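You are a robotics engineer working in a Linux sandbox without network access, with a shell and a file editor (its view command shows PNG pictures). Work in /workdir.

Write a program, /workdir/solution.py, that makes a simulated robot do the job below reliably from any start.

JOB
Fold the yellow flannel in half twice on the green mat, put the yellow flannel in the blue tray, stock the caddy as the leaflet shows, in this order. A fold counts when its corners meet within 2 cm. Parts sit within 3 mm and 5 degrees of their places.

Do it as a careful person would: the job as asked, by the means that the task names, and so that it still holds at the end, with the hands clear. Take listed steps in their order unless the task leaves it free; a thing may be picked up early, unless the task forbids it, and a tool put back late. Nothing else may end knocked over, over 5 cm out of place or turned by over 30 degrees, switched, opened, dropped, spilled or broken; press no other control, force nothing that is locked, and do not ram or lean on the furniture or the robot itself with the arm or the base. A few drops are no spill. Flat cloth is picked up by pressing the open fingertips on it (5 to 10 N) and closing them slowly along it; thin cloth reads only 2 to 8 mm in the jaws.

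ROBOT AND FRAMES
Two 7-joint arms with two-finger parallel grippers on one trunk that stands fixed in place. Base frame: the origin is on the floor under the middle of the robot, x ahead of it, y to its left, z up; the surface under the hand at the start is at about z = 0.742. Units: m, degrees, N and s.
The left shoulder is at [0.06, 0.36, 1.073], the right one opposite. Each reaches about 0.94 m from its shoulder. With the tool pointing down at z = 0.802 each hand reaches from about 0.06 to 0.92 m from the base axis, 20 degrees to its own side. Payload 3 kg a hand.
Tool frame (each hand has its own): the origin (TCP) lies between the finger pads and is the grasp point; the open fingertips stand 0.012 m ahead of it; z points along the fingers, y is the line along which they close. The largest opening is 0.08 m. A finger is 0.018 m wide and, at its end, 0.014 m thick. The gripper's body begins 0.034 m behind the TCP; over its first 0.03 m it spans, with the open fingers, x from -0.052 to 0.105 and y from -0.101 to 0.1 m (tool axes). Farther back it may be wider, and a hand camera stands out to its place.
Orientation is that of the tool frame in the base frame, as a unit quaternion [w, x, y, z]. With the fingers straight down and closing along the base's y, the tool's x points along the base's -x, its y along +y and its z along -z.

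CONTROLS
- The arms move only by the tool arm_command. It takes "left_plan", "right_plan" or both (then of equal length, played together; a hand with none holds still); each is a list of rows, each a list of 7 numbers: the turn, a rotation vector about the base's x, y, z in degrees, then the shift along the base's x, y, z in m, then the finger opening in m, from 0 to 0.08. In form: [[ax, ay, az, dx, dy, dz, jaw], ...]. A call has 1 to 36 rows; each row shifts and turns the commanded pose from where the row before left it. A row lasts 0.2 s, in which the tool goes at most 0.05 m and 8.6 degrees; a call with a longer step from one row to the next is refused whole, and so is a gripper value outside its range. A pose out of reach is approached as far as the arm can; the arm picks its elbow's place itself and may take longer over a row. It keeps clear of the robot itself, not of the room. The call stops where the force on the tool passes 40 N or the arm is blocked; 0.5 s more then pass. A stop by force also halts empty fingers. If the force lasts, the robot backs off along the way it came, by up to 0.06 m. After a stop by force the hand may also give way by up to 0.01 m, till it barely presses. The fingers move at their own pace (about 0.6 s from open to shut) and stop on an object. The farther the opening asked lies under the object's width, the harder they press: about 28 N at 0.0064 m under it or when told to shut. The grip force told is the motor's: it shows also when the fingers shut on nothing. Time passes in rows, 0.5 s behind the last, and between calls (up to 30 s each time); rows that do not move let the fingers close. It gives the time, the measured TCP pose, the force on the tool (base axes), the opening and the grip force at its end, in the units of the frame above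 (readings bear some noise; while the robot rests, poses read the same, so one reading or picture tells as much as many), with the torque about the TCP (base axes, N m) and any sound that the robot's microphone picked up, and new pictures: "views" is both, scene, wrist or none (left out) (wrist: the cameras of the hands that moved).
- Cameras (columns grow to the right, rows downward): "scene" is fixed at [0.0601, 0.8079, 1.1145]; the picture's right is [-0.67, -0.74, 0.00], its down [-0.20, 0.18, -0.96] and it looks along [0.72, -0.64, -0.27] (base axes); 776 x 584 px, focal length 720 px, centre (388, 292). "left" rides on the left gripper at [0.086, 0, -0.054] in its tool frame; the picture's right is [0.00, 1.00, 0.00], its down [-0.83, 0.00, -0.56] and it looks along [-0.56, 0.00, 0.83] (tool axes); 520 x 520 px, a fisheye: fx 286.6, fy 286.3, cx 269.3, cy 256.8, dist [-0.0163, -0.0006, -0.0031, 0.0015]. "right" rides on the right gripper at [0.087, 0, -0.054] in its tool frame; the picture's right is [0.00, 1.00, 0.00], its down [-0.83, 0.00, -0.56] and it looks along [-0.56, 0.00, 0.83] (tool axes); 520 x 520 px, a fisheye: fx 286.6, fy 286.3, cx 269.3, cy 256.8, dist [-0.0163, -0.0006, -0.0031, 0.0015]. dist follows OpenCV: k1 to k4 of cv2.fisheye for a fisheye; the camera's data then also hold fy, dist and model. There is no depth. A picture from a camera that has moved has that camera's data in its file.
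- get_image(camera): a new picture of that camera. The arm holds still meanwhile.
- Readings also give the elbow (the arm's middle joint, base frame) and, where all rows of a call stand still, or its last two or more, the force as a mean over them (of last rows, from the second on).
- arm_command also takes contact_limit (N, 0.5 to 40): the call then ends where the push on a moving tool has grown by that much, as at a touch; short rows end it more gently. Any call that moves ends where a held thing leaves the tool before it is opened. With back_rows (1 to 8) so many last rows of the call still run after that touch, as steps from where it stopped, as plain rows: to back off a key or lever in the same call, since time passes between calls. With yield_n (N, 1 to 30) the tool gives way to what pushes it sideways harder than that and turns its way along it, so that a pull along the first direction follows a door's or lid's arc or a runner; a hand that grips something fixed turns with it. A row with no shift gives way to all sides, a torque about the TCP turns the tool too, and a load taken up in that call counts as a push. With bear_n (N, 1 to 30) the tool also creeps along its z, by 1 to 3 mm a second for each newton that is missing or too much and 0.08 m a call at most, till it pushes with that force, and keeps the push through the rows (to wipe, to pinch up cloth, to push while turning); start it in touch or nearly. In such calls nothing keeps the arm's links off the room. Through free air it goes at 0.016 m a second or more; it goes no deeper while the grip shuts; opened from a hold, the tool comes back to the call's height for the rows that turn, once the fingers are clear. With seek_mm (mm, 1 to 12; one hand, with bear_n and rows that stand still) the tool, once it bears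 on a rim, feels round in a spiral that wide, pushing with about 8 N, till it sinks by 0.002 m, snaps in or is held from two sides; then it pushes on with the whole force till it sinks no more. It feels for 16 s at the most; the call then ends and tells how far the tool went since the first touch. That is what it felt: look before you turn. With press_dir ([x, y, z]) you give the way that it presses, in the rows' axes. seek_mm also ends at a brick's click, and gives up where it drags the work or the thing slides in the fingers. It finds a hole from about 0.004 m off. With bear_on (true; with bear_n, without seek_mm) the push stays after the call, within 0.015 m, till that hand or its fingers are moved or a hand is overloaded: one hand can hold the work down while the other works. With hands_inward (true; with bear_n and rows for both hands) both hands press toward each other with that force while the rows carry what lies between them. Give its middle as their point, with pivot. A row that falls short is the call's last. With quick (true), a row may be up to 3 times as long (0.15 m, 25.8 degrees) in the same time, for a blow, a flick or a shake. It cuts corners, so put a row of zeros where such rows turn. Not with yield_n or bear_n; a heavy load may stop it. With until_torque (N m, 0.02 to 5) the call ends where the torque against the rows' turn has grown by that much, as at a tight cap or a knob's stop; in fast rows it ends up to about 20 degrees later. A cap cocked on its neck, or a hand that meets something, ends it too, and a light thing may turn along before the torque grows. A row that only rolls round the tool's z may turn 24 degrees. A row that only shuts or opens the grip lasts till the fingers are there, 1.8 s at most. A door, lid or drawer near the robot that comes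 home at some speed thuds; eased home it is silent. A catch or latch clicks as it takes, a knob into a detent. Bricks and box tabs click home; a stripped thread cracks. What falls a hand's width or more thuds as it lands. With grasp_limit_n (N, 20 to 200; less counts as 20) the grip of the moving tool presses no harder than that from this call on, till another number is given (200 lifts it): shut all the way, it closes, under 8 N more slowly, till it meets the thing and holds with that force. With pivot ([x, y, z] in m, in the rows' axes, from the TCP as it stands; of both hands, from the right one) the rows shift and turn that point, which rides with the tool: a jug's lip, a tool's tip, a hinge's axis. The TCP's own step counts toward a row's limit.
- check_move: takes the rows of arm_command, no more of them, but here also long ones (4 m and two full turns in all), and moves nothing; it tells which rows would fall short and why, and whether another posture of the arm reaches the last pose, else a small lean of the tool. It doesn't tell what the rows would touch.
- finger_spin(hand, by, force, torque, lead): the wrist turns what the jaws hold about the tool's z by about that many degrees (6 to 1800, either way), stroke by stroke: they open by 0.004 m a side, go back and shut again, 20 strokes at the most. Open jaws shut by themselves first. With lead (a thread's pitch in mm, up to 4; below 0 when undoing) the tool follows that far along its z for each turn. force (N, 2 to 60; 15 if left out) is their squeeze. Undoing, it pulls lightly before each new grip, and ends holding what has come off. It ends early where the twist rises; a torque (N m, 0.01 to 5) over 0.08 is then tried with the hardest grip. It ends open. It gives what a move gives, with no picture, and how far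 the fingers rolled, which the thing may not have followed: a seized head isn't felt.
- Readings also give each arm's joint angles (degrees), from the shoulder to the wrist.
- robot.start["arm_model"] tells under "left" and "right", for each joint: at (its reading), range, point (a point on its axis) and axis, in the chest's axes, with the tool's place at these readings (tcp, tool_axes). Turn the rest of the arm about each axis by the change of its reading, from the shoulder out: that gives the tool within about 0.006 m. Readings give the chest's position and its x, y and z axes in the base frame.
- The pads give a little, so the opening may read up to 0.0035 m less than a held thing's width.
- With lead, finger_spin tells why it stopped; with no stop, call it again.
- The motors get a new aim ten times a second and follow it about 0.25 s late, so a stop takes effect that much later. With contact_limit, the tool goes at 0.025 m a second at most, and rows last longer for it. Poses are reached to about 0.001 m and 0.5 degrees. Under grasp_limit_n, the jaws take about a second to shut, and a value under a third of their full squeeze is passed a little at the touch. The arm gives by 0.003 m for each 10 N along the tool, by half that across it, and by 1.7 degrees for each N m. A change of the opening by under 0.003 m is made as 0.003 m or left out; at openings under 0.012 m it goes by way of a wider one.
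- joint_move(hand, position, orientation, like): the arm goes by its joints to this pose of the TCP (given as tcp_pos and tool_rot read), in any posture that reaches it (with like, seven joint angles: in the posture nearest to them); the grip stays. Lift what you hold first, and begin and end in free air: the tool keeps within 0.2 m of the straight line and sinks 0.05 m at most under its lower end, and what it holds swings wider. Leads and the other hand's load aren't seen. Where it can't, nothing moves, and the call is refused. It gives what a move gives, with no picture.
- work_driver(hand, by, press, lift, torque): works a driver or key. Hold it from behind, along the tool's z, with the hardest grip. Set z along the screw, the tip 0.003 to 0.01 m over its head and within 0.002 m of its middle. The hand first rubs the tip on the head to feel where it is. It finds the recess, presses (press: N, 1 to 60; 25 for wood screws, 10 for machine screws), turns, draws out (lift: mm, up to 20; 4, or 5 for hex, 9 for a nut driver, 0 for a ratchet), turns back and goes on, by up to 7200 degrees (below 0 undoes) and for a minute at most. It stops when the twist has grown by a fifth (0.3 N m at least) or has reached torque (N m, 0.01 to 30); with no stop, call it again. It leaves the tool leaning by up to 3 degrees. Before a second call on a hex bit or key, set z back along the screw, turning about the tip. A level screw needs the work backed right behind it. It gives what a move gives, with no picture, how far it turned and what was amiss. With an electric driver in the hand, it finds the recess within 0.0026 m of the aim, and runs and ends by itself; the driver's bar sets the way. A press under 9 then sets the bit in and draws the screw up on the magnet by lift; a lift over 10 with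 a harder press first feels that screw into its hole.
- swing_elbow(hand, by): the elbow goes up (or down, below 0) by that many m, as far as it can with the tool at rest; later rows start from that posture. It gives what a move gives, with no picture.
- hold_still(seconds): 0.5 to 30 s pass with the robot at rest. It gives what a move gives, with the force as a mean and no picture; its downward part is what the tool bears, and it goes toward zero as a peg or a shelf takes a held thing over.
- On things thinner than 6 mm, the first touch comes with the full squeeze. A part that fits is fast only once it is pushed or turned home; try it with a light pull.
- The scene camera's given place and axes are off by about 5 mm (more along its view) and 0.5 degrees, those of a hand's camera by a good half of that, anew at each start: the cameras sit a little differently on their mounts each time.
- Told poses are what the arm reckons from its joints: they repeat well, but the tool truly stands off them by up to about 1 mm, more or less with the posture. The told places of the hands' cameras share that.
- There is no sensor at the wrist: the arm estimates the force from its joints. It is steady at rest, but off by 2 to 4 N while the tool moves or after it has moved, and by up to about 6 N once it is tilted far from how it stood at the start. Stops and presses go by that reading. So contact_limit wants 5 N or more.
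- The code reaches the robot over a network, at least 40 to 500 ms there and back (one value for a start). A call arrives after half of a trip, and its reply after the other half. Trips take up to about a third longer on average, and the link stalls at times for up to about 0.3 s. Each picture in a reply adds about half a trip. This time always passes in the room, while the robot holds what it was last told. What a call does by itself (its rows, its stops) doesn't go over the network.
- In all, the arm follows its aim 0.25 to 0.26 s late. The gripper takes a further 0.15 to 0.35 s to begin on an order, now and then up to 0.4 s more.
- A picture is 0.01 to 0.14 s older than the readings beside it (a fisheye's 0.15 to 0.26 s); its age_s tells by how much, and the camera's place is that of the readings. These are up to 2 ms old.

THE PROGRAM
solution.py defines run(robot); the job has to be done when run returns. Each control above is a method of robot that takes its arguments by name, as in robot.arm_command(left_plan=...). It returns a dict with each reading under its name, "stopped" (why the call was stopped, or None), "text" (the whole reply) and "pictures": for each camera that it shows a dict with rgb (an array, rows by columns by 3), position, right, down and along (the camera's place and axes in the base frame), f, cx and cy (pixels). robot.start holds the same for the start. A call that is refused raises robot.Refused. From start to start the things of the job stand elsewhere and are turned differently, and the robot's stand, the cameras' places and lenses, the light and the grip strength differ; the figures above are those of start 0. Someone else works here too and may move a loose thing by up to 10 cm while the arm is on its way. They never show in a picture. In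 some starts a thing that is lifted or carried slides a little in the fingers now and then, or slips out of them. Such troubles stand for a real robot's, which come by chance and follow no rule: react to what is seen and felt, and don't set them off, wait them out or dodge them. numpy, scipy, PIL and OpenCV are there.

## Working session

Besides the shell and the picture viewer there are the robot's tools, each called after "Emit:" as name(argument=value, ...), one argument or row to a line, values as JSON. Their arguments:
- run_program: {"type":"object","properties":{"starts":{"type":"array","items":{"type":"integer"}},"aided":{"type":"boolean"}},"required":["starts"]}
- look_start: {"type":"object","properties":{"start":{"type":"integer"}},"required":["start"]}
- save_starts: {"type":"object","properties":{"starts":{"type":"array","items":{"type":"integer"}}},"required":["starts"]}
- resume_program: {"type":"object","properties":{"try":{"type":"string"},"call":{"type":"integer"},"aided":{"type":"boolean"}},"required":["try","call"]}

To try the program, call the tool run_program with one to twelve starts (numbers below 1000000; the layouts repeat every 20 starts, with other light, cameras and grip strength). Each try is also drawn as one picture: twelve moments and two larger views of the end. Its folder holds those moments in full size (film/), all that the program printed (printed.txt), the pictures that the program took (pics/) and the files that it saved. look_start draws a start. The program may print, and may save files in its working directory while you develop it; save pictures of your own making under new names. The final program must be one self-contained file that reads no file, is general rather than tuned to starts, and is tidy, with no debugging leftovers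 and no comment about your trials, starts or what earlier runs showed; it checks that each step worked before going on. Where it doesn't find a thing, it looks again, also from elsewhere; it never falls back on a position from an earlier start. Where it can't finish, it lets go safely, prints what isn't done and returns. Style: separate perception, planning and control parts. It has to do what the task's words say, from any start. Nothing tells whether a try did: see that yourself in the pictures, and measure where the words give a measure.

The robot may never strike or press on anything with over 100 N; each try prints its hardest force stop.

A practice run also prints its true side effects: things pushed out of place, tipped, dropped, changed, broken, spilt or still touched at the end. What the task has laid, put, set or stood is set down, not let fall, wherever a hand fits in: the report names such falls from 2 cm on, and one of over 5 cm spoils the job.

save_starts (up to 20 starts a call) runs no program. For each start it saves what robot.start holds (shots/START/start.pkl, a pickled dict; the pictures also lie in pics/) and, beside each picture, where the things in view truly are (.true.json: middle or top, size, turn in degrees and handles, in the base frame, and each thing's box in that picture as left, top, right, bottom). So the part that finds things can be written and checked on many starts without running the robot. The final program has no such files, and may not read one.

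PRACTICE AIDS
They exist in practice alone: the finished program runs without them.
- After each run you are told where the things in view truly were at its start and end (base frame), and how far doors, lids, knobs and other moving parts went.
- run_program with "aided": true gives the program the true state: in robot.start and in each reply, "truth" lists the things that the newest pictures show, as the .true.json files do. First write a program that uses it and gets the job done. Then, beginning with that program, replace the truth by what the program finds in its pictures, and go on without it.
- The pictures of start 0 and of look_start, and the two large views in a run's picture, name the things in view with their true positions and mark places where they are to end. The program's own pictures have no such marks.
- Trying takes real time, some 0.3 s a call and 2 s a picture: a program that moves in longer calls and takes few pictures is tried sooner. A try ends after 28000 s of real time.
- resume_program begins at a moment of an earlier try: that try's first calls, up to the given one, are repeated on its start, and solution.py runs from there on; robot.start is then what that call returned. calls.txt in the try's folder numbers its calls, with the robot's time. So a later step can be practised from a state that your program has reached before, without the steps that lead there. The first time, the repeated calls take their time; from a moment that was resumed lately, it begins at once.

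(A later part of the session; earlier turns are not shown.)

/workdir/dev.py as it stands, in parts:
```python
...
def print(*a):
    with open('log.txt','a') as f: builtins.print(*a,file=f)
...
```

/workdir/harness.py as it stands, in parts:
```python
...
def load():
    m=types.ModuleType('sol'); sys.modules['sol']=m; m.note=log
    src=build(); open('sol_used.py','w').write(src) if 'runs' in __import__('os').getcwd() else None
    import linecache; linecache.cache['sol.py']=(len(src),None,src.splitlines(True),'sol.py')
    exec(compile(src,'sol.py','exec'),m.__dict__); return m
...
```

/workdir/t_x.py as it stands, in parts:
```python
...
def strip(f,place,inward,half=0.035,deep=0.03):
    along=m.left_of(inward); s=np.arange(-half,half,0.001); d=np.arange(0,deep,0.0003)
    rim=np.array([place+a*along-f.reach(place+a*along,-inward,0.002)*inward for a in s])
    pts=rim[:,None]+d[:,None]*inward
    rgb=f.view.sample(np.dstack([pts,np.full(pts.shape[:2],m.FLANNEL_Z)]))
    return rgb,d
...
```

```bash
cd /workdir; cat src/e_caddy.py; cat src/z_run.py
```

```text
# ======================================================================================
# Planning: moving the caddy's parts
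# ======================================================================================

ROLL_MIDDLE, ROLL_RANGE = {"left": -45.0, "right": 45.0}, 150.0     # the wrist's turn from the shoulder's bearing
GRIP_HEIGHT = {"bottle": 0.056, "orange bob": 0.037, "grey bob": 0.04, "bar": 0.048}
TILTS = sorted(range(-65, 66, 5), key=abs)
OPEN_BY, RELEASE_BY = 0.014, 0.008      # how much wider than a part the fingers stand before and after holding it
WEB_OPEN_BY = 0.01
EASY, BEARABLE = 1.0, 1.25              # limits for a pose's awkwardness
HOLE_DEPTH = CADDY.size[2] - HOLE_FLOOR
MOST_SLIDE = 0.0165                     # a part that slides farther down leaves the fingertips
CAMERA = np.array([0.086, 0.0, -0.054])     # in the tool frame


def twins(body):
    """The poses that look the same as this one, being turned about its own axis."""
    return [body.moved(turn * body.axes[:, 2], 0) for turn in range(0, 360, 10 if body.shape.is_round else 180)]


def tool_pose(hand, pos, axes):
    return Pose.from_rotation(pos, Rotation.from_matrix(axes), bearing(hand, pos) + ROLL_MIDDLE[hand])


def room_for(bench, hand, pose, jaw, obstacles, touched=None):
    """How far the hand and the wrist behind it stay from the bench, the leaflet and these bodies, up to 3 cm.
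    The fingers may come close to the touched shape."""
    palm, fingers = Body(PALM, pose.pos, pose.axes), Body(fingers_at(round(jaw, 3)), pose.pos, pose.axes)
    wrist = wrist_centre(hand, pose)
    arm = unit(SHOULDER[hand] - wrist)
    balls = wrist + np.array([[0, 0], [0, 0.06], [0, -0.06], [0.06, 0.05], [0.06, -0.05], [0.13, 0]]) @ [
        arm, unit(np.cross(arm, pose.axes[:, 2]))]
    gaps = [palm.points[:, 2].min() - MAT_Z, balls[:, 2].min() - 0.055 - MAT_Z,
            bench.leaflet_gap(palm.points), bench.leaflet_gap(fingers.points)]
    for other in obstacles:
        gaps += [palm.gap_to(other), spatial.distance.cdist(balls, other.points).min() - 0.055]
        gaps += [fingers.gap_to(other)] if other.shape is not touched else []
    return min(gaps)


def awkwardness(bench, hand, pose, jaw, obstacles, touched=None):
    """A cost for working in this pose; infinite where the arm does not reach it or has no room."""
    reach, roll = stretch(hand, pose), pose.yaw - bearing(hand, pose.pos)
    if reach > FULL_STRETCH - 0.003 or abs(roll - ROLL_MIDDLE[hand]) > ROLL_RANGE or np.linalg.norm(pose.lean) > 66:
        return np.inf
    room = room_for(bench, hand, pose, jaw, obstacles, touched)
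    if room < 0.003:
        return np.inf
    return np.linalg.norm(pose.lean) / 60 + abs(roll) / 400 + 60 * max(0.014 - room, 0) + 40 * max(reach - 0.69, 0)


@dataclass(frozen=True, eq=False)
class Grip:
    """A hand on a body, and the body's width between the fingers."""
    hand: str
    pose: Pose
    body: Body
    width: float

    def taking_to(self, goal):
        """The same grip when the body stands as goal does."""
        turn = goal.axes @ self.body.axes.T
        return replace(self, pose=tool_pose(self.hand, goal.pos + turn @ (self.pose.pos - self.body.pos), turn @ self.pose.axes), body=goal)

    def with_hand_at(self, pose):
        """The same grip when the hand has moved."""
        turn = pose.axes @ self.pose.axes.T
        return replace(self, pose=pose, body=Body(self.body.shape, pose.pos + turn @ (self.body.pos - self.pose.pos), turn @ self.body.axes))

    def cost(self, bench, open_by, obstacles, touched=None):
        return awkwardness(bench, self.hand, self.pose, self.width + open_by, obstacles, touched)


def grips_on(hand, body, tilt):
    """The grips near a part's top whose fingers close level, tipped about that line by tilt from the part's axis.
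    Those that are tipped far stay a little short of the axis, which adds to the arm's reach."""
    height, lowest = GRIP_HEIGHT.get(body.shape.name, GRIP_HEIGHT["bar"]), body.corners[:, 2].min() + 0.018
    ends = [body] if body.shape.is_round or body.tilt < 45 else [body, body.moved(180 * body.axes[:, 0], 0)]
    for end, turn in itertools.product(ends, range(0, 360, 10 if body.shape.is_round else 90)):
        short = np.sign(tilt) * (abs(tilt) > 35) * (0.006 if body.shape.is_round or turn % 180 else 0.011)
        pos, axes = end.world(at(-short * heading(turn), height + 0.004 * (abs(tilt) > 35))), end.axes @ Pose(UP, turn, tilt * heading(turn)).axes
        if abs(axes[2, 1]) < 0.13 and axes[2, 2] < -0.4:
            yield Grip(hand, tool_pose(hand, at(pos, max(pos[2], lowest)), axes), end, body.shape.size[0 if turn % 180 == 90 else 1])


def transfers(bench, body, goals, touched=None):
    """Ways to take a part to one of the goals, as the grips that pick it up and set it down; the easiest first."""
    others, found = bench.others(body.shape), []
    for hand, tilt in itertools.product(HANDS, TILTS):
        if found and body.tilt < 45 and abs(tilt) / 30 > min(way[0] for way in found) + 0.3:
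            continue
        picks = sorted(((grip.cost(bench, OPEN_BY, others), grip) for grip in grips_on(hand, body, tilt)), key=lambda pick: pick[0])
        for cost, pick in picks[:1] if body.shape.is_round and body.tilt < 45 else picks:
            if cost < np.inf:
                places = [pick.taking_to(goal) for goal in goals]
                found.append(min(((cost + place.cost(bench, RELEASE_BY, others, touched), pick, place) for place in places),
                                 key=lambda way: way[0]))
    return [way for way in sorted(found, key=lambda way: way[0]) if way[0] < np.inf]


def can_be_seated(bench, part, caddy, obstacles, limit):
    """Whether some grip puts the part in its place at a cost under the limit."""
    return any(grip.cost(bench, RELEASE_BY, obstacles, CADDY) < limit for tilt in TILTS if abs(tilt) / 60 < limit
               for hand in HANDS for grip in grips_on(hand, seated(part, caddy), tilt))


def can_be_stocked(bench, caddy, parts, limit):
    """Whether the hands could put these parts in, one after the other, if the caddy stood so."""
    return all(can_be_seated(bench, part, caddy, [caddy] + [seated(other, caddy) for other in PARTS if other not in parts[k:]], limit)
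               for k, part in reversed(list(enumerate(parts))))


def hard_to_seat(bench):
    """The loose parts that could not go straight to their places with ease when their turn comes."""
    trial = copy.copy(bench)
    trial.bodies = dict(bench.bodies)
    for body in bench.loose():
        seat = bench.place_of(body.shape)
        ways = transfers(trial, body, twins(seat), CADDY) if body.tilt < 20 else []
        if not ways or ways[0][0] > 2:
            yield body
        trial.bodies[body.shape] = seat


def hover_for(bench, place):
    """How far over its seat a held part is lined up: clear of the caddy, and where nothing hides it from the camera."""
    for hover in np.arange(HOLE_DEPTH + MOST_SLIDE, 0.1, 0.008):
        eye = place.pose.raised(hover).pos + place.pose.axes @ CAMERA
        if not any(other.hides(eye, place.body.points + (hover - 0.008) * UP).any() for other in bench.others(place.body.shape)):
            break
    return hover


def caddy_grips(hand, caddy):
    """Grips on the wood between two holes, with a fingertip in each."""
    webs = (((0.0, -0.0115), 0.0257, 0), ((-0.0371, 0.022), 0.0328, 90), ((0.0387, 0.022), 0.0363, 90),
            ((-0.033, -0.036), 0.0288, 90), ((0.033, -0.036), 0.0288, 90))
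    for (place, width, across), flip, tilt in itertools.product(webs, (0, 180), range(-45, 46, 5)):
        way = np.sign(tilt) * heading(across + flip)
        own = Pose(at(place - min(abs(tilt) / 10000, 0.002) * way, CADDY.size[2] + 0.001), across + flip, abs(tilt) * way)
        tips = Body(fingers_at(round(width + WEB_OPEN_BY, 3)), own.pos, own.axes).points
        if all(max(cv2.pointPolygonTest(1000 * hole.astype(np.float32), 1000 * tip[:2], True) for hole in CADDY.holes) > 1.5
               for tip in tips[tips[:, 2] < CADDY.size[2] + 0.001]):
            yield Grip(hand, tool_pose(hand, caddy.world(own.pos), caddy.axes @ own.axes), caddy, width)


def caddy_shift(bench):
    """The least shift that lets the hands reach all empty places in the caddy, as its stages and the parts in their way."""
    caddy, loose = bench.bodies[CADDY], bench.loose()
    home, ways = bearing("left", caddy.pos) + 180, []
    for far, aside, turn in itertools.product((0.025, 0.045, 0.07, 0.1, 0.14), (0, -40, 40, -80, 80), (0, -27, 27, -60, 60)):
        stages = [caddy.moved([0, 0, share * turn], at(share * far * heading(home + aside), 0)) for share in np.linspace(0.2, 1, 5)]
        if all(bench.leaflet_gap(stage.points) > min(bench.leaflet_gap(caddy.points), 0.01) - 0.002 for stage in stages):
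            blocking = [body for body in loose if min(body.gap_to(stage) for stage in stages) < 0.012]
            ways.append((far + abs(turn) / 1200 + abs(aside) / 8000 + 0.05 * len(blocking), stages, blocking))
    for _, stages, blocking in sorted(ways, key=lambda way: way[0]):
        if can_be_stocked(bench, stages[-1], [body.shape for body in loose], EASY):
            return stages, blocking
    raise Trouble("the caddy's places are out of reach")


def free_stands(bench, body, beyond, reserved=()):
    """The part standing, turned every way, on roomy spots near it that lie left of the line y = beyond."""
    spots = np.moveaxis(np.mgrid[bench.low[0] + 0.09:0.77:0.01, beyond:bench.high[1] - 0.09:0.01], 0, -1).reshape(-1, 2)
    taken = np.concatenate([other.points[:, :2] for other in [*bench.others(body.shape), *reserved]])
    cost = (10 * np.maximum(0.11 - spatial.distance.cdist(spots, taken).min(1), 0) + np.linalg.norm(spots - body.middle[:2], axis=1)
            + (np.abs(bench.mat.outside_by(spots)) < 0.035))
    for _ in range(2):
        spot = spots[np.argmin(cost)]
        cost += np.linalg.norm(spots - spot, axis=1) < 0.07
        yield from (Body.standing(body.shape, at(spot, bench.floor(spot)), yaw) for yaw in range(0, 360, 20))


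def crossing(start, goal, height):
    """A path that rises, crosses at this height and comes down."""
    return [start.raised(height - start.pos[2]), goal.raised(height - goal.pos[2]), goal]


def carrying_path(bench, grip, goal):
    """The lowest crossing on which neither the hand nor the part in it comes near anything."""
    others, least = bench.others(grip.body.shape), max(grip.pose.pos[2] + 0.015, goal.pos[2])
    count = int(np.linalg.norm(goal.pos - grip.pose.pos) / 0.012 + abs(goal.yaw - grip.pose.yaw) / 6) + 5
    for height in np.arange(least, least + 0.13, 0.01):
        path = crossing(grip.pose, goal, height)
        grips = (grip.with_hand_at(path[0].blend(path[1], share)) for share in np.linspace(0, 1, count))
        if all(room_for(bench, grip.hand, moving.pose, grip.width, others, CADDY) > 0.012
               and moving.body.points[:, 2].min() > MAT_Z + 0.01
               and all(moving.body.gap_to(other) > 0.014 for other in others) for moving in grips):
            break
    return path


# ======================================================================================
# The job
# ======================================================================================

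def locate_mat(arms):
    """Find the mat and, by looking at it from several sides, how the hands' cameras sit."""
    for y, z in ((-0.08, 1.06), (-0.25, 1.1), (0.05, 1.1), (-0.12, 1.18)):
        arms.move(left=Pose(np.array([0.48, 0.44 + y, 1.03])), right=Pose(np.array([0.62, y, z])))
        views = {"right": [arms.look("right")], "left": []}
        mat = find_mat(views["right"][0])
        if mat is not None:
            break
    else:
        raise Trouble("the mat is nowhere to be seen")
    x, y = mat.middle
    for hand, place, yaw in (("right", (x - 0.05, y - 0.06, 0.92), 80), ("right", (x - 0.14, y - 0.12, 0.86), 0),
                             ("left", (0.62, y + 0.08, 1.05), 0), ("left", (x - 0.05, y + 0.10, 0.92), -90),
                             ("left", (x - 0.14, y + 0.12, 0.88), 0)):
        aside = {"right": Pose(np.array([0.55, y - 0.32, 0.98]))} if hand == "left" else {}
        arms.head_for(**{hand: reaching(hand, place, yaw)}, **aside)
        views[hand].append(arms.look(hand))
    arms.mounts, mat = calibrate(views, mat)
    return mat


def run(robot):
    """Do the job's steps in their order; a step that gives up has let go of what it held."""
    arms = Arms(robot)
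    to_do = ["folding the flannel twice and laying it in the tray", "stocking the caddy"]
    try:
        mat = locate_mat(arms)
        stocker = Stocker(arms, mat)
        stocker.clear_mat()
        Folder(arms, mat).fold_and_stow()
        to_do.pop(0)
        stocker.stock()
        to_do.pop(0)
    except Trouble as trouble:
        print(f"Giving up, as {trouble}.")
    for hand in HANDS:
        arms.park(hand)
    print("Not done: " + "; ".join(to_do) + "." if to_do else "The flannel lies folded in the tray and the caddy is stocked.")
```

```bash
cd /workdir; ls shots | head -30; ls shots/0; python3 - <<'E'
import json,glob
f=glob.glob('shots/0/**/*.true.json',recursive=True)+glob.glob('shots/0/*.true.json')
print(f)
for x in f[:1]:
    print(open(x).read()[:3000])
E
cat runs/068_start200/printed.txt
```

```text
0
1
10
11
12
13
14
15
16
17
18
19
2
3
4
5
6
7
8
9
pics
start.pkl
['shots/0/pics/000_scene.true.json', 'shots/0/pics/000_right.true.json', 'shots/0/pics/000_left.true.json']
{"time_s": 0.0, "things": [{"name": "yellow flannel", "centre": [0.716, -0.055, 0.763], "corners": [[0.677, -0.169, 0.743], [0.724, -0.193, 0.743], [0.751, 0.056, 0.75], [0.703, 0.064, 0.754]], "top_z": 0.804, "own_corners": [[0.7, 0.059, 0.743], [0.766, -0.032, 0.745], [0.677, -0.169, 0.743], [0.727, -0.04, 0.784]], "lies_open": 0.2, "box": [446, 296, 572, 361]}, {"name": "green mat", "top": [0.758, -0.02, 0.742], "size": [0.42, 0.41], "yaw": -90.0}, {"name": "tray", "top": [0.728, -0.36, 0.744], "size": [0.211, 0.211], "yaw": -90.0}, {"name": "polishing caddy", "centre": [0.847, 0.21, 0.758], "size": [0.2, 0.12, 0.032], "yaw": 90.0, "tilt": 1, "foot_top_z": [0.74, 0.775], "box": [245, 315, 400, 389]}, {"name": "polish bottle", "centre": [0.674, 0.305, 0.783], "size": [0.036, 0.036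, 0.086], "yaw": -44.0, "tilt": 0, "foot_top_z": [0.74, 0.826], "box": [334, 347, 365, 424]}, {"name": "large felt bob", "centre": [0.567, 0.485, 0.771], "size": [0.044, 0.044, 0.062], "yaw": -173.0, "tilt": 0, "foot_top_z": [0.74, 0.802], "box": [248, 450, 297, 523]}, {"name": "small felt bob", "centre": [0.702, 0.447, 0.773], "size": [0.03, 0.03, 0.066], "yaw": -116.0, "tilt": 0, "foot_top_z": [0.74, 0.806], "box": [218, 390, 248, 452]}, {"name": "compound bar", "centre": [0.615, 0.239, 0.767], "size": [0.036, 0.022, 0.055], "yaw": 113.0, "tilt": 0, "foot_top_z": [0.74, 0.795], "box": [410, 369, 439, 425]}, {"name": "compound bar", "centre": [0.631, 0.386, 0.767], "size": [0.036, 0.022, 0.055], "yaw": 55.0, "tilt": 0, "foot_top_z": [0.74, 0.795], "box": [299, 400, 334, 457]}, {"name": "compound bar", "centre": [0.752, 0.365, 0.767], "size": [0.036, 0.022, 0.055], "yaw": 10.0, "tilt": 0, "foot_top_z": [0.74, 0.795], "box": [253, 363, 288, 417]}, {"name": "blue tray", "centre": [0.728, -0.36, 0.755], "size": [0.225, 0.225, 0.03], "yaw": -90.0, "tilt": 0, "foot_top_z": [0.74, 0.77], "box": [527, 269, 694, 328]}]}
The flannel lies folded in the tray and the caddy is stocked.
```

```bash
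cd /workdir; cat > t_cad.py <<'E'
import json,glob,ast,sys,numpy as np
start={}
for s in range(20):
    for f in glob.glob(f'shots/{s}/pics/*.true.json'):
        for t in json.load(open(f))['things']:
            if t['name']=='polishing caddy': start[s]=(t['centre'],t['yaw'])
for l in open(sys.argv[1]):
    s,C,tray,cad,parts=[ast.literal_eval(x.strip()) for x in l.split('|')]
    c,y=start[s%20]
    print(s,'start',c,y,'end',cad,'moved %.0f mm'%(1000*np.hypot(c[0]-cad[0],c[1]-cad[1])),'turned',(cad[3]-y+180)%360-180)
print(start)
E
python3 t_cad.py v/068.txt
```

```text
200 start [0.847, 0.21, 0.758] 90.0 end [0.805, 0.219, 0.758, 90] moved 43 mm turned 0.0
201 start [0.856, 0.32, 0.756] -123.0 end [0.854, 0.319, 0.756, -123] moved 2 mm turned 0.0
202 start [0.839, 0.196, 0.756] 87.0 end [0.822, 0.217, 0.756, 87] moved 27 mm turned 0.0
203 start [0.876, 0.14, 0.756] 16.0 end [0.808, 0.189, 0.756, 17] moved 84 mm turned 1.0
204 start [0.858, 0.25, 0.756] 39.0 end [0.832, 0.253, 0.756, 12] moved 26 mm turned -27.0
205 start [0.815, 0.106, 0.758] -121.0 end [0.815, 0.106, 0.758, -121] moved 0 mm turned 0.0
206 start [0.863, 0.469, 0.756] -61.0 end [0.863, 0.468, 0.756, -61] moved 1 mm turned 0.0
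207 start [0.823, 0.228, 0.756] -77.0 end [0.823, 0.228, 0.756, -77] moved 0 mm turned 0.0
208 start [0.823, 0.24, 0.757] -69.0 end [0.823, 0.24, 0.757, -69] moved 0 mm turned 0.0
209 start [0.865, 0.307, 0.756] 137.0 end [0.841, 0.306, 0.756, 77] moved 24 mm turned -60.0
210 start [0.81, 0.317, 0.756] 110.0 end [0.809, 0.317, 0.756, 110] moved 1 mm turned 0.0
211 start [0.85, 0.25, 0.757] 141.0 end [0.826, 0.254, 0.757, 81] moved 24 mm turned -60.0
{0: ([0.847, 0.21, 0.758], 90.0), 1: ([0.856, 0.32, 0.756], -123.0), 2: ([0.839, 0.196, 0.756], 87.0), 3: ([0.876, 0.14, 0.756], 16.0), 4: ([0.858, 0.25, 0.756], 39.0), 5: ([0.815, 0.106, 0.758], -121.0), 6: ([0.863, 0.469, 0.756], -61.0), 7: ([0.823, 0.228, 0.756], -77.0), 8: ([0.823, 0.24, 0.757], -69.0), 9: ([0.865, 0.307, 0.756], 137.0), 10: ([0.81, 0.317, 0.756], 110.0), 11: ([0.85, 0.25, 0.757], 141.0), 12: ([0.882, 0.484, 0.756], 73.0), 13: ([0.877, 0.317, 0.757], -168.0), 14: ([0.826, 0.248, 0.756], 9.0), 15: ([0.813, 0.183, 0.757], 38.0), 16: ([0.844, 0.282, 0.756], -105.0), 17: ([0.848, 0.315, 0.756], -90.0), 18: ([0.846, 0.4, 0.756], -158.0), 19: ([0.844, 0.327, 0.756], 152.0)}
```

```bash
cd /workdir; cat src/c_parts.py
```

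```text
# ======================================================================================
# Perception: the caddy and its parts, by fitting their shapes to the pictures
# ======================================================================================

class Convex:
    """A convex solid: its corners, the planes of its faces, and samples of its edges.
    A sample is four vectors: its place, the edge's direction and the normals of the two faces."""

    def __init__(self, corners):
        self.corners = np.asarray(corners, float)
        hull = spatial.ConvexHull(self.corners)
        self.planes = np.unique(hull.equations.round(6), axis=0)
        normals, edges = hull.equations[:, :3], []
        for face, (triangle, neighbours) in enumerate(zip(hull.simplices, hull.neighbors)):
            for k, other in enumerate(neighbours):
                if other > face and normals[face] @ normals[other] < 0.9999:
                    edges += edge_samples(*self.corners[np.delete(triangle, k)], normals[face], normals[other])
        self.edges = np.array(edges)

    def hides(self, eye, points):
        """Whether the solid stands between the eye and points."""
        depth = points @ self.planes[:, :3].T + self.planes[:, 3] + 0.0002
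        rate = (eye - points) @ self.planes[:, :3].T
        crossing = -depth / np.where(np.abs(rate) < 1e-9, 1e-9, rate)
        return np.where(rate < 0, crossing, 0).max(1) < np.where(rate < 0, 1, crossing).min(1)

    def outside_by(self, points):
        return (points @ self.planes[:, :3].T + self.planes[:, 3]).max(-1)


def edge_samples(start, end, normal, other_normal):
    count = int(np.ceil(np.linalg.norm(end - start) / 0.003))
    return [[start + (k + 0.5) / count * (end - start), unit(end - start), normal, other_normal] for k in range(count)]


def ring(radius, sides=32):
    return radius * np.array([heading(360 * k / sides) for k in range(sides)])


def oblong(length, width, rounding=0.0):
    corners = np.array([[1, 1], [-1, 1], [-1, -1], [1, -1]]) * [length / 2 - rounding, width / 2 - rounding]
    return np.unique([corner + rounding * heading(90 * k + turn) for k, corner in enumerate(corners)
                      for turn in (0, 30, 60, 90)], axis=0) if rounding else corners


def prism(outline, bottom, top):
    return Convex([at(point, z) for point in outline for z in (bottom, top)])


def turned(*profile):
    """The solid turned from a profile of (radius, height)."""
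    sides = max(12, int(1500 * profile[0][0]))
    return Convex([at(point, z) for radius, z in profile for point in ring(radius, sides)])


def cuboid(low, high):
    return Convex(list(itertools.product(*zip(low, high))))


@dataclass(frozen=True, eq=False)
class Shape:
    """A thing's solids, standing on its origin. The first is its main one."""
    name: str
    solids: list
    colour: str = ""
    place: tuple = ()       # in the caddy, as the leaflet shows it
    holes: tuple = ()       # outlines in its top

    @cached_property
    def size(self):
        return np.ptp(self.solids[0].corners, axis=0)

    @property
    def is_round(self):
        return len(self.solids[0].corners) > 8

    @cached_property
    def edges(self):
        rims = [sample for hole in self.holes for start, end in zip(hole, np.roll(hole, -1, 0))
                for sample in edge_samples(at(start, self.size[2]), at(end, self.size[2]), UP, at(left_of(unit(end - start)), 0))]
        return np.concatenate([solid.edges for solid in self.solids] + [np.reshape(rims, (-1, 4, 3))])

    @cached_property
    def points(self):
        """Points all over the edges, about 8 mm apart, and the corners of all but the round solids."""
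        places = np.concatenate([solid.edges[:, 0] for solid in self.solids])
        thinned = places[np.unique(np.round(places / 0.008), axis=0, return_index=True)[1]]
        return np.concatenate([thinned] + [solid.corners for solid in self.solids if len(solid.corners) < 20])


def bob(name, colour, radius, felt, height, place):
    bevel = 0.00125
    return Shape(name, [turned((radius, bevel), (radius, felt - bevel), (radius - bevel, 0), (radius - bevel, felt)),
                        turned((0.003, felt), (0.003, height))], colour, place)


def bar(colour, place):
    return Shape(colour + " bar", [prism(oblong(0.036, 0.022), 0, 0.055)], colour, place)


BOTTLE = Shape("bottle", [turned((0.018, 0), (0.018, 0.0615), (0.011, 0.073)), turned((0.012, 0.073), (0.012, 0.086))],
               "label", (-0.0698, 0.022))
LEAFLET_STEPS = ((bob("grey bob", "grey", 0.015, 0.044, 0.066, (0.0698, 0.022)),
                  bob("orange bob", "orange", 0.022, 0.04, 0.062, (0.0, 0.022)), BOTTLE),
                 (bar("red", (0.066, -0.036)), bar("white", (0.0, -0.036)), bar("blue", (-0.066, -0.036))))
PARTS = LEAFLET_STEPS[0] + LEAFLET_STEPS[1]
PLAY, HOLE_FLOOR = 0.0006, 0.012
CADDY = Shape("caddy", [prism(oblong(0.2, 0.12, 0.008), 0, 0.032)], "wood", holes=tuple(
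    part.place + (ring(part.size[0] / 2 + PLAY) if part.is_round else oblong(*(part.size[:2] + 2 * PLAY))) for part in PARTS))


@dataclass(frozen=True, eq=False)
class Body:
    """A shape at a place; the columns of axes are its own axes."""
    shape: Shape
    pos: np.ndarray
    axes: np.ndarray

    @staticmethod
    def standing(shape, pos, yaw=0.0):
        return Body(shape, np.asarray(pos, float), Rotation.from_euler("z", yaw, degrees=True).as_matrix())

    def world(self, points):
        return self.pos + np.asarray(points, float) @ self.axes.T

    def local(self, points):
        return (np.asarray(points, float) - self.pos) @ self.axes

    @property
    def middle(self):
        return self.world(self.shape.size[2] / 2 * UP)

    @property
    def yaw(self):
        return angle_of(self.axes[:, 0])

    @property
    def tilt(self):
        return float(np.degrees(np.arccos(np.clip(self.axes[2, 2], -1, 1))))

    @property
    def corners(self):
        return self.world(np.concatenate([solid.corners for solid in self.shape.solids]))

    @cached_property
    def points(self):
        return self.world(self.shape.points)

    def gap_to(self, other):
        """About how far the bodies are apart, if that is under 3 cm; below 0 if they meet."""
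        gaps = [0.03]
        for one, two in ((self, other), (other, self)):
            near = two.points[np.all((two.points > one.points.min(0) - 0.03) & (two.points < one.points.max(0) + 0.03), axis=1)]
            gaps += [one.outside_by(near).min()] if len(near) else []
        return min(gaps)

    def moved(self, turn, shift, about=None):
        """The body turned by a rotation vector about a point (its middle), then shifted."""
        matrix, about = Rotation.from_rotvec(turn, degrees=True).as_matrix(), self.middle if about is None else about
        return Body(self.shape, about + matrix @ (self.pos - about) + shift, matrix @ self.axes)

    def hides(self, eye, points):
        return np.any([solid.hides(self.local(eye), self.local(points)) for solid in self.shape.solids], axis=0)

    def outside_by(self, points):
        return np.min([solid.outside_by(self.local(points)) for solid in self.shape.solids], axis=0)

    def edges_seen(self, view, others):
        """The samples of outlines and sharp edges that a view shows, as places and directions in the body's own axes."""
        places, directions, first, second = np.moveaxis(self.shape.edges, 1, 0)
        sight = self.local(view.position) - places
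        faces = np.array([(first * sight).sum(1) > 0, (second * sight).sum(1) > 0])
        seen = faces.any(0) & (~faces.all(0) | ((first * second).sum(1) < 0.5))
        seen[seen] = view.shows(view.project(self.world(places[seen])))
        for other in [self, *others]:
            seen[seen] = ~other.hides(view.position, self.world(places[seen]))
        return places[seen], directions[seen]


PALM = Shape("palm, with its box, its camera and the flange", [
    Convex([(x * thick, way * y, z) for x in (-1, 1) for way in (-1, 1)
            for thick, y, z in ((0.02, 0.101, -0.034), (0.021, 0.101, -0.1), (0.031, 0.04, -0.05), (0.031, 0.04, -0.11))]),
    cuboid((-0.053, -0.018, -0.085), (0, 0.018, -0.043)), cuboid((0.075, -0.018, -0.09), (0.113, 0.018, -0.044)),
    cuboid((0, -0.018, -0.11), (0.09, 0.018, -0.062)), turned((0.046, -0.2), (0.046, -0.098))])


@lru_cache(maxsize=200)
def fingers_at(jaw, margin=0.0):
    """The two fingers in the tool frame."""
    tip = [(y, z) for y in (-margin, 0.0145 + margin) for z in (TIP_AHEAD + margin, -0.008)]
    root = [(-margin, -0.008), (0.0145 + margin, -0.008), (0.028 + margin, -0.024), (0.028 + margin, -0.04), (-margin, -0.04)]
    return Shape("fingers", [Convex([(x * (FINGER_HALF_WIDTH + margin), way * (jaw / 2 + y), z) for x in (-1, 1) for y, z in profile])
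                             for way in (-1, 1) for profile in (tip, root)])


def find_edges(view, body, others, reach):
    """Where the picture has edges near the body's: its samples, their normals in the picture,
    the pixels found up to reach away along these, and how sharp the edge is there."""
    places, directions = body.edges_seen(view, others)
    pixels = view.project(body.world(places))
    along = view.project(body.world(places + 0.0005 * directions)) - pixels
    along /= np.linalg.norm(along, axis=1, keepdims=True) + 1e-9
    normals, steps = along[:, ::-1] * [-1, 1], np.arange(-reach - 0.5, reach + 0.6, 0.5)
    probes = (pixels[:, None, None] + steps[:, None, None] * normals[:, None, None]
              + np.array([-1.5, 0, 1.5])[:, None] * along[:, None, None])
    change = np.linalg.norm(np.einsum("nsack,nk->nsc", view.slopes(probes), normals), axis=-1) / 3
    best = 1 + np.argmax((change * np.exp(-0.5 * (steps / reach) ** 2))[:, 1:-1], axis=1)
    before, peak, after = (change[np.arange(len(best)), best + k] for k in (-1, 0, 1))
    offsets = steps[best] + 0.5 * np.clip((after - before) / np.maximum(2 * (2 * peak - before - after), 1e-6), -1, 1)
    return places, normals, pixels + offsets[:, None] * normals, peak


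def fit(body, views, freedom, others=(), reaches=(6, 4, 3, 2)):
    """The body moved until its edges lie on those of the pictures, and the share of them that do.
    Each row of freedom is a way for it to move, a turn and a shift of about the size to be expected."""
    freedom, values = np.asarray(freedom, float), np.zeros(len(freedom))
    grains = [max(1.0, 0.0006 * view.focal[0] / np.linalg.norm(body.middle - view.position)) for view in views]

    def moved(values):
        return body.moved(*np.split(values @ freedom, 2))

    def gaps(values):
        guess = moved(values)
        return np.concatenate([((view.project(guess.world(places)) - pixels) * normals).sum(1) / grain
                               for view, grain, (places, normals, pixels, _) in zip(views, grains, found)])

    for reach in reaches:
        found = [find_edges(view, moved(values), others, round(reach * grain)) for view, grain in zip(views, grains)]
        sharp = np.clip(np.concatenate([edges[3] for edges in found]) / SHARP_EDGE, 0, 1)
        if len(sharp) < 15:
            return body, 0.0
        for _ in range(4):
            off = gaps(values)
            slopes = np.column_stack([(gaps(values + 0.01 * step) - off) / 0.01 for step in np.eye(len(values))])
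            weights = sharp / (1 + (off / (0.25 * reach)) ** 2) * min(1, 80 / len(sharp))
            values = values - np.linalg.solve(slopes.T @ (weights[:, None] * slopes) + np.eye(len(values)),
                                              slopes.T @ (weights * off) + values)
    return moved(values), np.sum((np.abs(gaps(values)) < 1.0) & (sharp > 0.4)) / max(len(sharp), 50)


def leeway(turns, shifts, axes=np.eye(3)):
    """A freedom for fit: turns about three axes and shifts along them."""
    return np.block([[np.diag(turns) @ axes.T, np.zeros((3, 3))], [np.zeros((3, 3)), np.diag(shifts) @ axes.T]])


def likeness(plan, colour):
    """How much each cell of a plan looks like a thing of this colour, from 0 to 1."""
    if colour in COLOURS:
        return plan.colour(colour).astype(np.float32)
    light, red, blue = plan.ratios
    plain = (np.abs(red) < 0.13) & (np.abs(blue) < 0.2) & plan.seen
    if not plain.any():
        return plain.astype(np.float32)
    usual = np.percentile(light[plain], 25)
    bench = (plain & (light < 1.4 * usual)).astype(np.float32)
    bright = light / ((cv2.GaussianBlur(light * bench, (0, 0), 15) + 0.01 * usual) / (cv2.GaussianBlur(bench, (0, 0), 15) + 0.01))
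    if colour == "grey":
        return plain * np.clip((bright - 1.05) / 0.3, 0, 1) * ~grown(bright > 2.2, 1)
    return np.maximum(plain * np.clip((bright - 1.4) / 0.6, 0, 1), (colour == "label") * (red < -0.5) * (blue < -0.2))


def silhouette(plan, view, z, bodies):
    """The cells of a plan at the height z that bodies stand in front of."""
    mask = np.zeros(plan.seen.shape, np.uint8)
    for body in bodies:
        for solid in body.shape.solids:
            rays = body.world(solid.corners) - view.position
            places = view.position[:2] + rays[:, :2] * (z - view.position[2]) / np.minimum(rays[:, 2:], -1e-3)
            cv2.fillConvexPoly(mask, cv2.convexHull(np.round((places - plan.low) / plan.step)[:, ::-1].astype(np.int32)), 1)
    return mask > 0


STANDING, LYING, LEANING = (0,), (90,), (0, 22, 45, 68)     # tilts that a thing is looked for with


def ways_to_rest(shape, place, floor, tilt):
    """The shape on a floor, tipped by tilt and turned every way, with its middle over a place."""
    for tip in [[tilt, 0, 0], [0, tilt, 0]][:1 if shape.is_round or not tilt else 2]:
        body = Body.standing(shape, at(place, 0)).moved(tip, 0)
        body = body.moved([0, 0, 0], (floor - body.corners[:, 2].min()) * UP)
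        step = np.degrees((0.007 if tilt % 90 else 0.005) / np.linalg.norm(body.corners[:, :2] - place, axis=1).max())
        period = 360 if tilt % 90 or shape.holes else 180 if not shape.is_round else 360 if tilt else step
        yield from (body.moved([0, 0, yaw], 0) for yaw in np.arange(0, period, step))


def best_shift(body, views, others, spread):
    """The body shifted level to where the pictures have the most edges along its own, and a score for it."""
    shifts = np.moveaxis(np.mgrid[-spread:spread:0.002, -spread:spread:0.002], 0, -1).reshape(-1, 2)
    total, count = np.zeros(len(shifts)), 10
    for view in views:
        places, directions = body.edges_seen(view, others)
        points = body.world(places)
        pixels = view.project(points)
        along, *rates = (1000 * (view.project(points + 0.001 * way) - pixels) for way in (directions @ body.axes.T, *np.eye(3)[:2]))
        facing = np.round(np.degrees(np.arctan2(along[:, 0], -along[:, 1])) / 22.5).astype(int) % 8
        total += view.edge_maps[(facing, *view.cells(pixels + np.tensordot(shifts, rates, 1)))].sum(1)
        count += len(points)
    return body.moved([0, 0, 0], at(shifts[np.argmax(total)], 0)), total.max() / count


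def seated(part, caddy):
    """The part in its place in the caddy."""
    return Body(part, caddy.world(at(part.place, HOLE_FLOOR)), caddy.axes)


class Bench:
    """What stands on the bench: the caddy and its parts, where they were last seen."""

    SURE, LIKELY = 0.72, 0.55       # shares of a thing's edges that a picture has to show

    def __init__(self, mat):
        self.mat, self.bodies, self.leaflet = mat, {}, None
        self.stocked = set()
        self.ruled_out = []     # bodies that a close look did not bear out
        self.low, self.high = mat.middle + (-0.218, -0.21), mat.middle + (0.235, 0.66)

    def others(self, shape):
        return [body for body in self.bodies.values() if body.shape is not shape]

    def loose(self):
        return [self.bodies[part] for part in PARTS if part not in self.stocked]

    def place_of(self, part):
        return seated(part, self.bodies[CADDY])

    def enter(self, body):
        """Note where a thing is; the parts in the caddy go with it."""
        self.bodies[body.shape] = body
        self.bodies.update({part: self.place_of(part) for part in self.stocked})

    def forget(self, shape):
        self.bodies.pop(shape, None)
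        self.stocked.discard(shape)

    def floor(self, place, shape=None):
        """The height of what a thing would rest on here."""
        caddy = self.bodies.get(CADDY)
        if shape is not CADDY and caddy is not None and caddy.outside_by(at(place, caddy.middle[2])) < 0:
            return caddy.pos[2] + CADDY.size[2]
        return MAT_Z if self.mat.outside_by(place) < 0 else BENCH_Z

    def has(self, place):
        return bool(np.all(place > self.low) and np.all(place < self.high) and self.leaflet_gap(at(place, BENCH_Z)) > 0.005)

    def note_leaflet(self, views):
        """Trace the foot of the leaflet, the large white patch at the back of the bench."""
        plans = [Plan(view, self.low + (0.3, 0), self.high + (0.15, 0), BENCH_Z, 0.002) for view in views]
        white = largest(opened(np.any([likeness(plan, "white") > 0.9 for plan in plans], axis=0), 1))
        front = np.where(white.any(0), np.argmax(white, axis=0), 10 * len(white))
        front = ndimage.minimum_filter1d(ndimage.median_filter(front, 45), 21)
        self.leaflet = plans[0].places(np.column_stack([front, np.arange(len(front))]))

    def leaflet_gap(self, points):
        """How far points stay before the leaflet, which leans back."""
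        x, y, z = np.atleast_2d(points).T
        return (np.interp(y, self.leaflet[:, 1], self.leaflet[:, 0]) + 0.35 * (z - BENCH_Z) - x).min()

    # ---- following what is known

    def leeway(self, body):
        """How a thing may sit off from where it is thought to rest; on the mat's edge it may lean."""
        if body.shape is CADDY:
            return leeway((0.7, 0.7, 5), (0.01, 0.01, 0.001))
        if 10 < body.tilt < 80:
            return leeway((8, 8, 10), (0.01, 0.01, 0.004))
        lean = 3 if abs(self.mat.outside_by(body.middle[:2])) < 0.025 else 0
        return leeway((lean, lean, 0 if body.shape.is_round and body.tilt < 45 else 10), (0.01, 0.01, 0.0004))

    def follow(self, body, views, held=()):
        if body.shape is CADDY:
            body = Body.standing(CADDY, at(body.pos, BENCH_Z), body.yaw)
        return fit(body, views, self.leeway(body), [*self.others(body.shape), *held], (8, 6, 4, 3, 2))

    def refit(self, body, view, *held):
        """The body's place, corrected by a close view."""
        body, share = self.follow(body, [view], held)
        note("refit", body.shape.name, share, body.pos, body.yaw, body.tilt)
        if share < self.LIKELY:
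            self.ruled_out.append(body)
            raise Trouble(f"the {body.shape.name} is not where it was")
        self.enter(body)
        return body

    def check(self, view):
        """Make sure that the things that a view should show nearby are still where they were."""
        for body in [self.bodies[CADDY], *self.loose()]:
            if np.linalg.norm(body.middle - view.position) < 0.35 and len(body.edges_seen(view, self.others(body.shape))[0]) > 45:
                note("check", body.shape.name, self.follow(body, [view])[1])
                if self.follow(body, [view])[1] < 0.4:
                    raise Trouble(f"the {body.shape.name} is not where it was")

    def see_held(self, body, pose, view):
        """A part in the hand at this pose, which may have slid down or turned there, and the share of its edges that show."""
        others = self.others(body.shape)
        held, share = fit(body, [view], leeway((0, 0.7, 0), (0.002, 0.001, 0.002), pose.axes), others)
        for turns, good, margin in (((0,), 0.92, 0.04), ((8, -8, 18, -18), 0.55, 0.15)):
            if share < good:
                starts = [body.moved(turn * pose.axes[:, 1], -drop * UP, pose.pos) for drop in (0.004, 0.009, 0.014) for turn in turns]
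                slid, better = max((fit(start, [view], leeway((0, 5 if turns[0] else 0.7, 0), (0.002, 0.001, 0.003), pose.axes), others)
                                    for start in starts), key=lambda fitted: fitted[1])
                held, share = (slid, better) if better > share + margin else (held, share)
        return held, share

    def note_seated(self, part, views):
        """Whether the views show the part in its place in the caddy; if so, it counts as stocked."""
        place = self.place_of(part)
        body, share = fit(place, views, leeway((0, 0, 0), (0.0007, 0.0007, 0.003)), self.others(part))
        note("seated", part.name, share, body.middle - place.middle)
        if share < 0.62 or np.linalg.norm(body.middle - place.middle) > 0.003:
            return False
        self.stocked.add(part)
        self.enter(place)
        return True

    # ---- searching

    def survey(self, views, shapes, least):
        """Find these things where they were, or else anywhere; returns those that show with a rating under least."""
        if self.leaflet is None:
            self.note_leaflet(views)
        missing = []
        for shape in sorted(shapes, key=lambda shape: ("wood", "red", "blue", "orange", "label", "white", "grey").index(shape.colour)):
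            before = self.bodies.get(shape) if shape not in self.stocked else None
            self.forget(shape)
            if shape is not CADDY and self.note_seated(shape, views):
                continue
            body, rating = self.follow(before, views) if before else (None, 0.0)
            rating *= self.credit(body) if before else 0
            for tilts, enough in ((STANDING, 0), (LYING, 0.08), (LEANING, 0.04))[:1 if shape is CADDY else 3]:
                if rating < self.SURE + enough:
                    rating, body = max((rating, body), self.search(shape, views, tilts), key=lambda found: found[0])
            note("search", shape.name, rating, *((body.middle, body.yaw, body.tilt) if body else ()))
            if rating > least:
                if shape is not CADDY and body.tilt < 5 and np.linalg.norm(body.middle - self.place_of(shape).middle) < 0.003:
                    self.stocked.add(shape)
                self.enter(body)
            elif shape is CADDY:
                return shapes
            else:
                missing.append(shape)
        return missing

    def credit(self, body):
        """How far it can be believed that a thing rests so, from 0 to 1."""
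        if body.shape is CADDY or not self.has(body.middle[:2]):
            return float(self.has(body.middle[:2]))
        gaps = {other.shape: body.gap_to(other) for other in self.others(body.shape)}
        unpropped = 10 < body.tilt < 80 and min(gaps.values()) > 0.005
        clashes = self.leaflet_gap(body.points) < -0.004 or any(gap < -0.005 for shape, gap in gaps.items() if shape is not CADDY)
        doubts = sum(wrong.shape is body.shape and np.linalg.norm(wrong.middle - body.middle) < 0.02 for wrong in self.ruled_out)
        return 0.0 if unpropped or clashes else 0.8 ** doubts

    def patches(self, shape, views, z):
        """Where the views have patches of the shape's colour at a height, the clearest first,
        and a function that tells how much of that colour a body would cover."""
        others, scale = self.others(shape), shape.size[1]
        others = [other for other in others if shape is not CADDY or other.shape not in self.stocked]
        plans = [Plan(view, self.low - 0.01, self.high + 0.04, z, 0.002) for view in views]
        free = [plan.seen & ~grown(silhouette(plan, view, z, others), 1) for plan, view in zip(plans, views)]
        alike = [likeness(plan, shape.colour) * mask for plan, mask in zip(plans, free)]
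        mean = (np.sum(alike, axis=0) / np.maximum(np.sum(free, axis=0), 1)).astype(np.float32)
        if shape is CADDY:
            mean = closed(opened(mean > 0.4, 2), 16).astype(np.float32)
        blobs = cv2.GaussianBlur(mean, (0, 0), 150 * scale) - cv2.GaussianBlur(mean, (0, 0), 450 * scale)
        peaks = np.argwhere((blobs == ndimage.maximum_filter(blobs, int(500 * scale))) & (blobs > 0.06))

        def colour_share(body):
            return np.concatenate([[0]] + [like[silhouette(plan, view, z, [body]) & mask]
                                           for plan, view, like, mask in zip(plans, views, alike, free)]).mean()

        places = [plans[0].places(cell) for cell in sorted(peaks, key=lambda cell: -blobs[tuple(cell)])]
        return list(filter(self.has, places))[:8], colour_share

    def search(self, shape, views, tilts):
        """A rating from 0 to 1 and the body that best explains a patch of the shape's colour."""
        others = [other for other in self.others(shape) if shape is not CADDY or other.shape not in self.stocked]
        places, colour_share = self.patches(shape, views, BENCH_Z + 0.9 * shape.size[1 if tilts is LYING else 2])
        spots = [(place, self.floor(place, shape)) for place in places]
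        if tilts is LEANING:
            over_caddy = {place: self.bodies[CADDY].outside_by(at(place, BENCH_Z + 0.01)) < 0.01 for place in map(tuple, places)
                          if min(other.outside_by(at(place, BENCH_Z + 0.03)) for other in others) < 0.04}
            spots = [(np.array(place), BENCH_Z + rise) for place in list(over_caddy)[:3]
                     for rise in ((0, HOLE_FLOOR, 0.022, CADDY.size[2]) if over_caddy[place] else (0,))]
        tries = [best_shift(body, views, others, max(0.022, 0.4 * shape.size[1]))
                 for (place, floor), tilt in itertools.product(spots, tilts) for body in ways_to_rest(shape, place, floor, tilt)]
        found = [(0.0, None)]
        for body, _ in sorted(tries, key=lambda tried: -tried[1])[:6 + 3 * len(tilts)]:
            body, share = fit(body, views, self.leeway(body), others)
            if shape is CADDY and self.stocked:
                body, share = fit(body, views, self.leeway(body), others + [seated(part, body) for part in self.stocked])
            found.append((self.credit(body) * share * min(1, colour_share(body) / 0.2), body))
        return max(found, key=lambda rated: rated[0])
```

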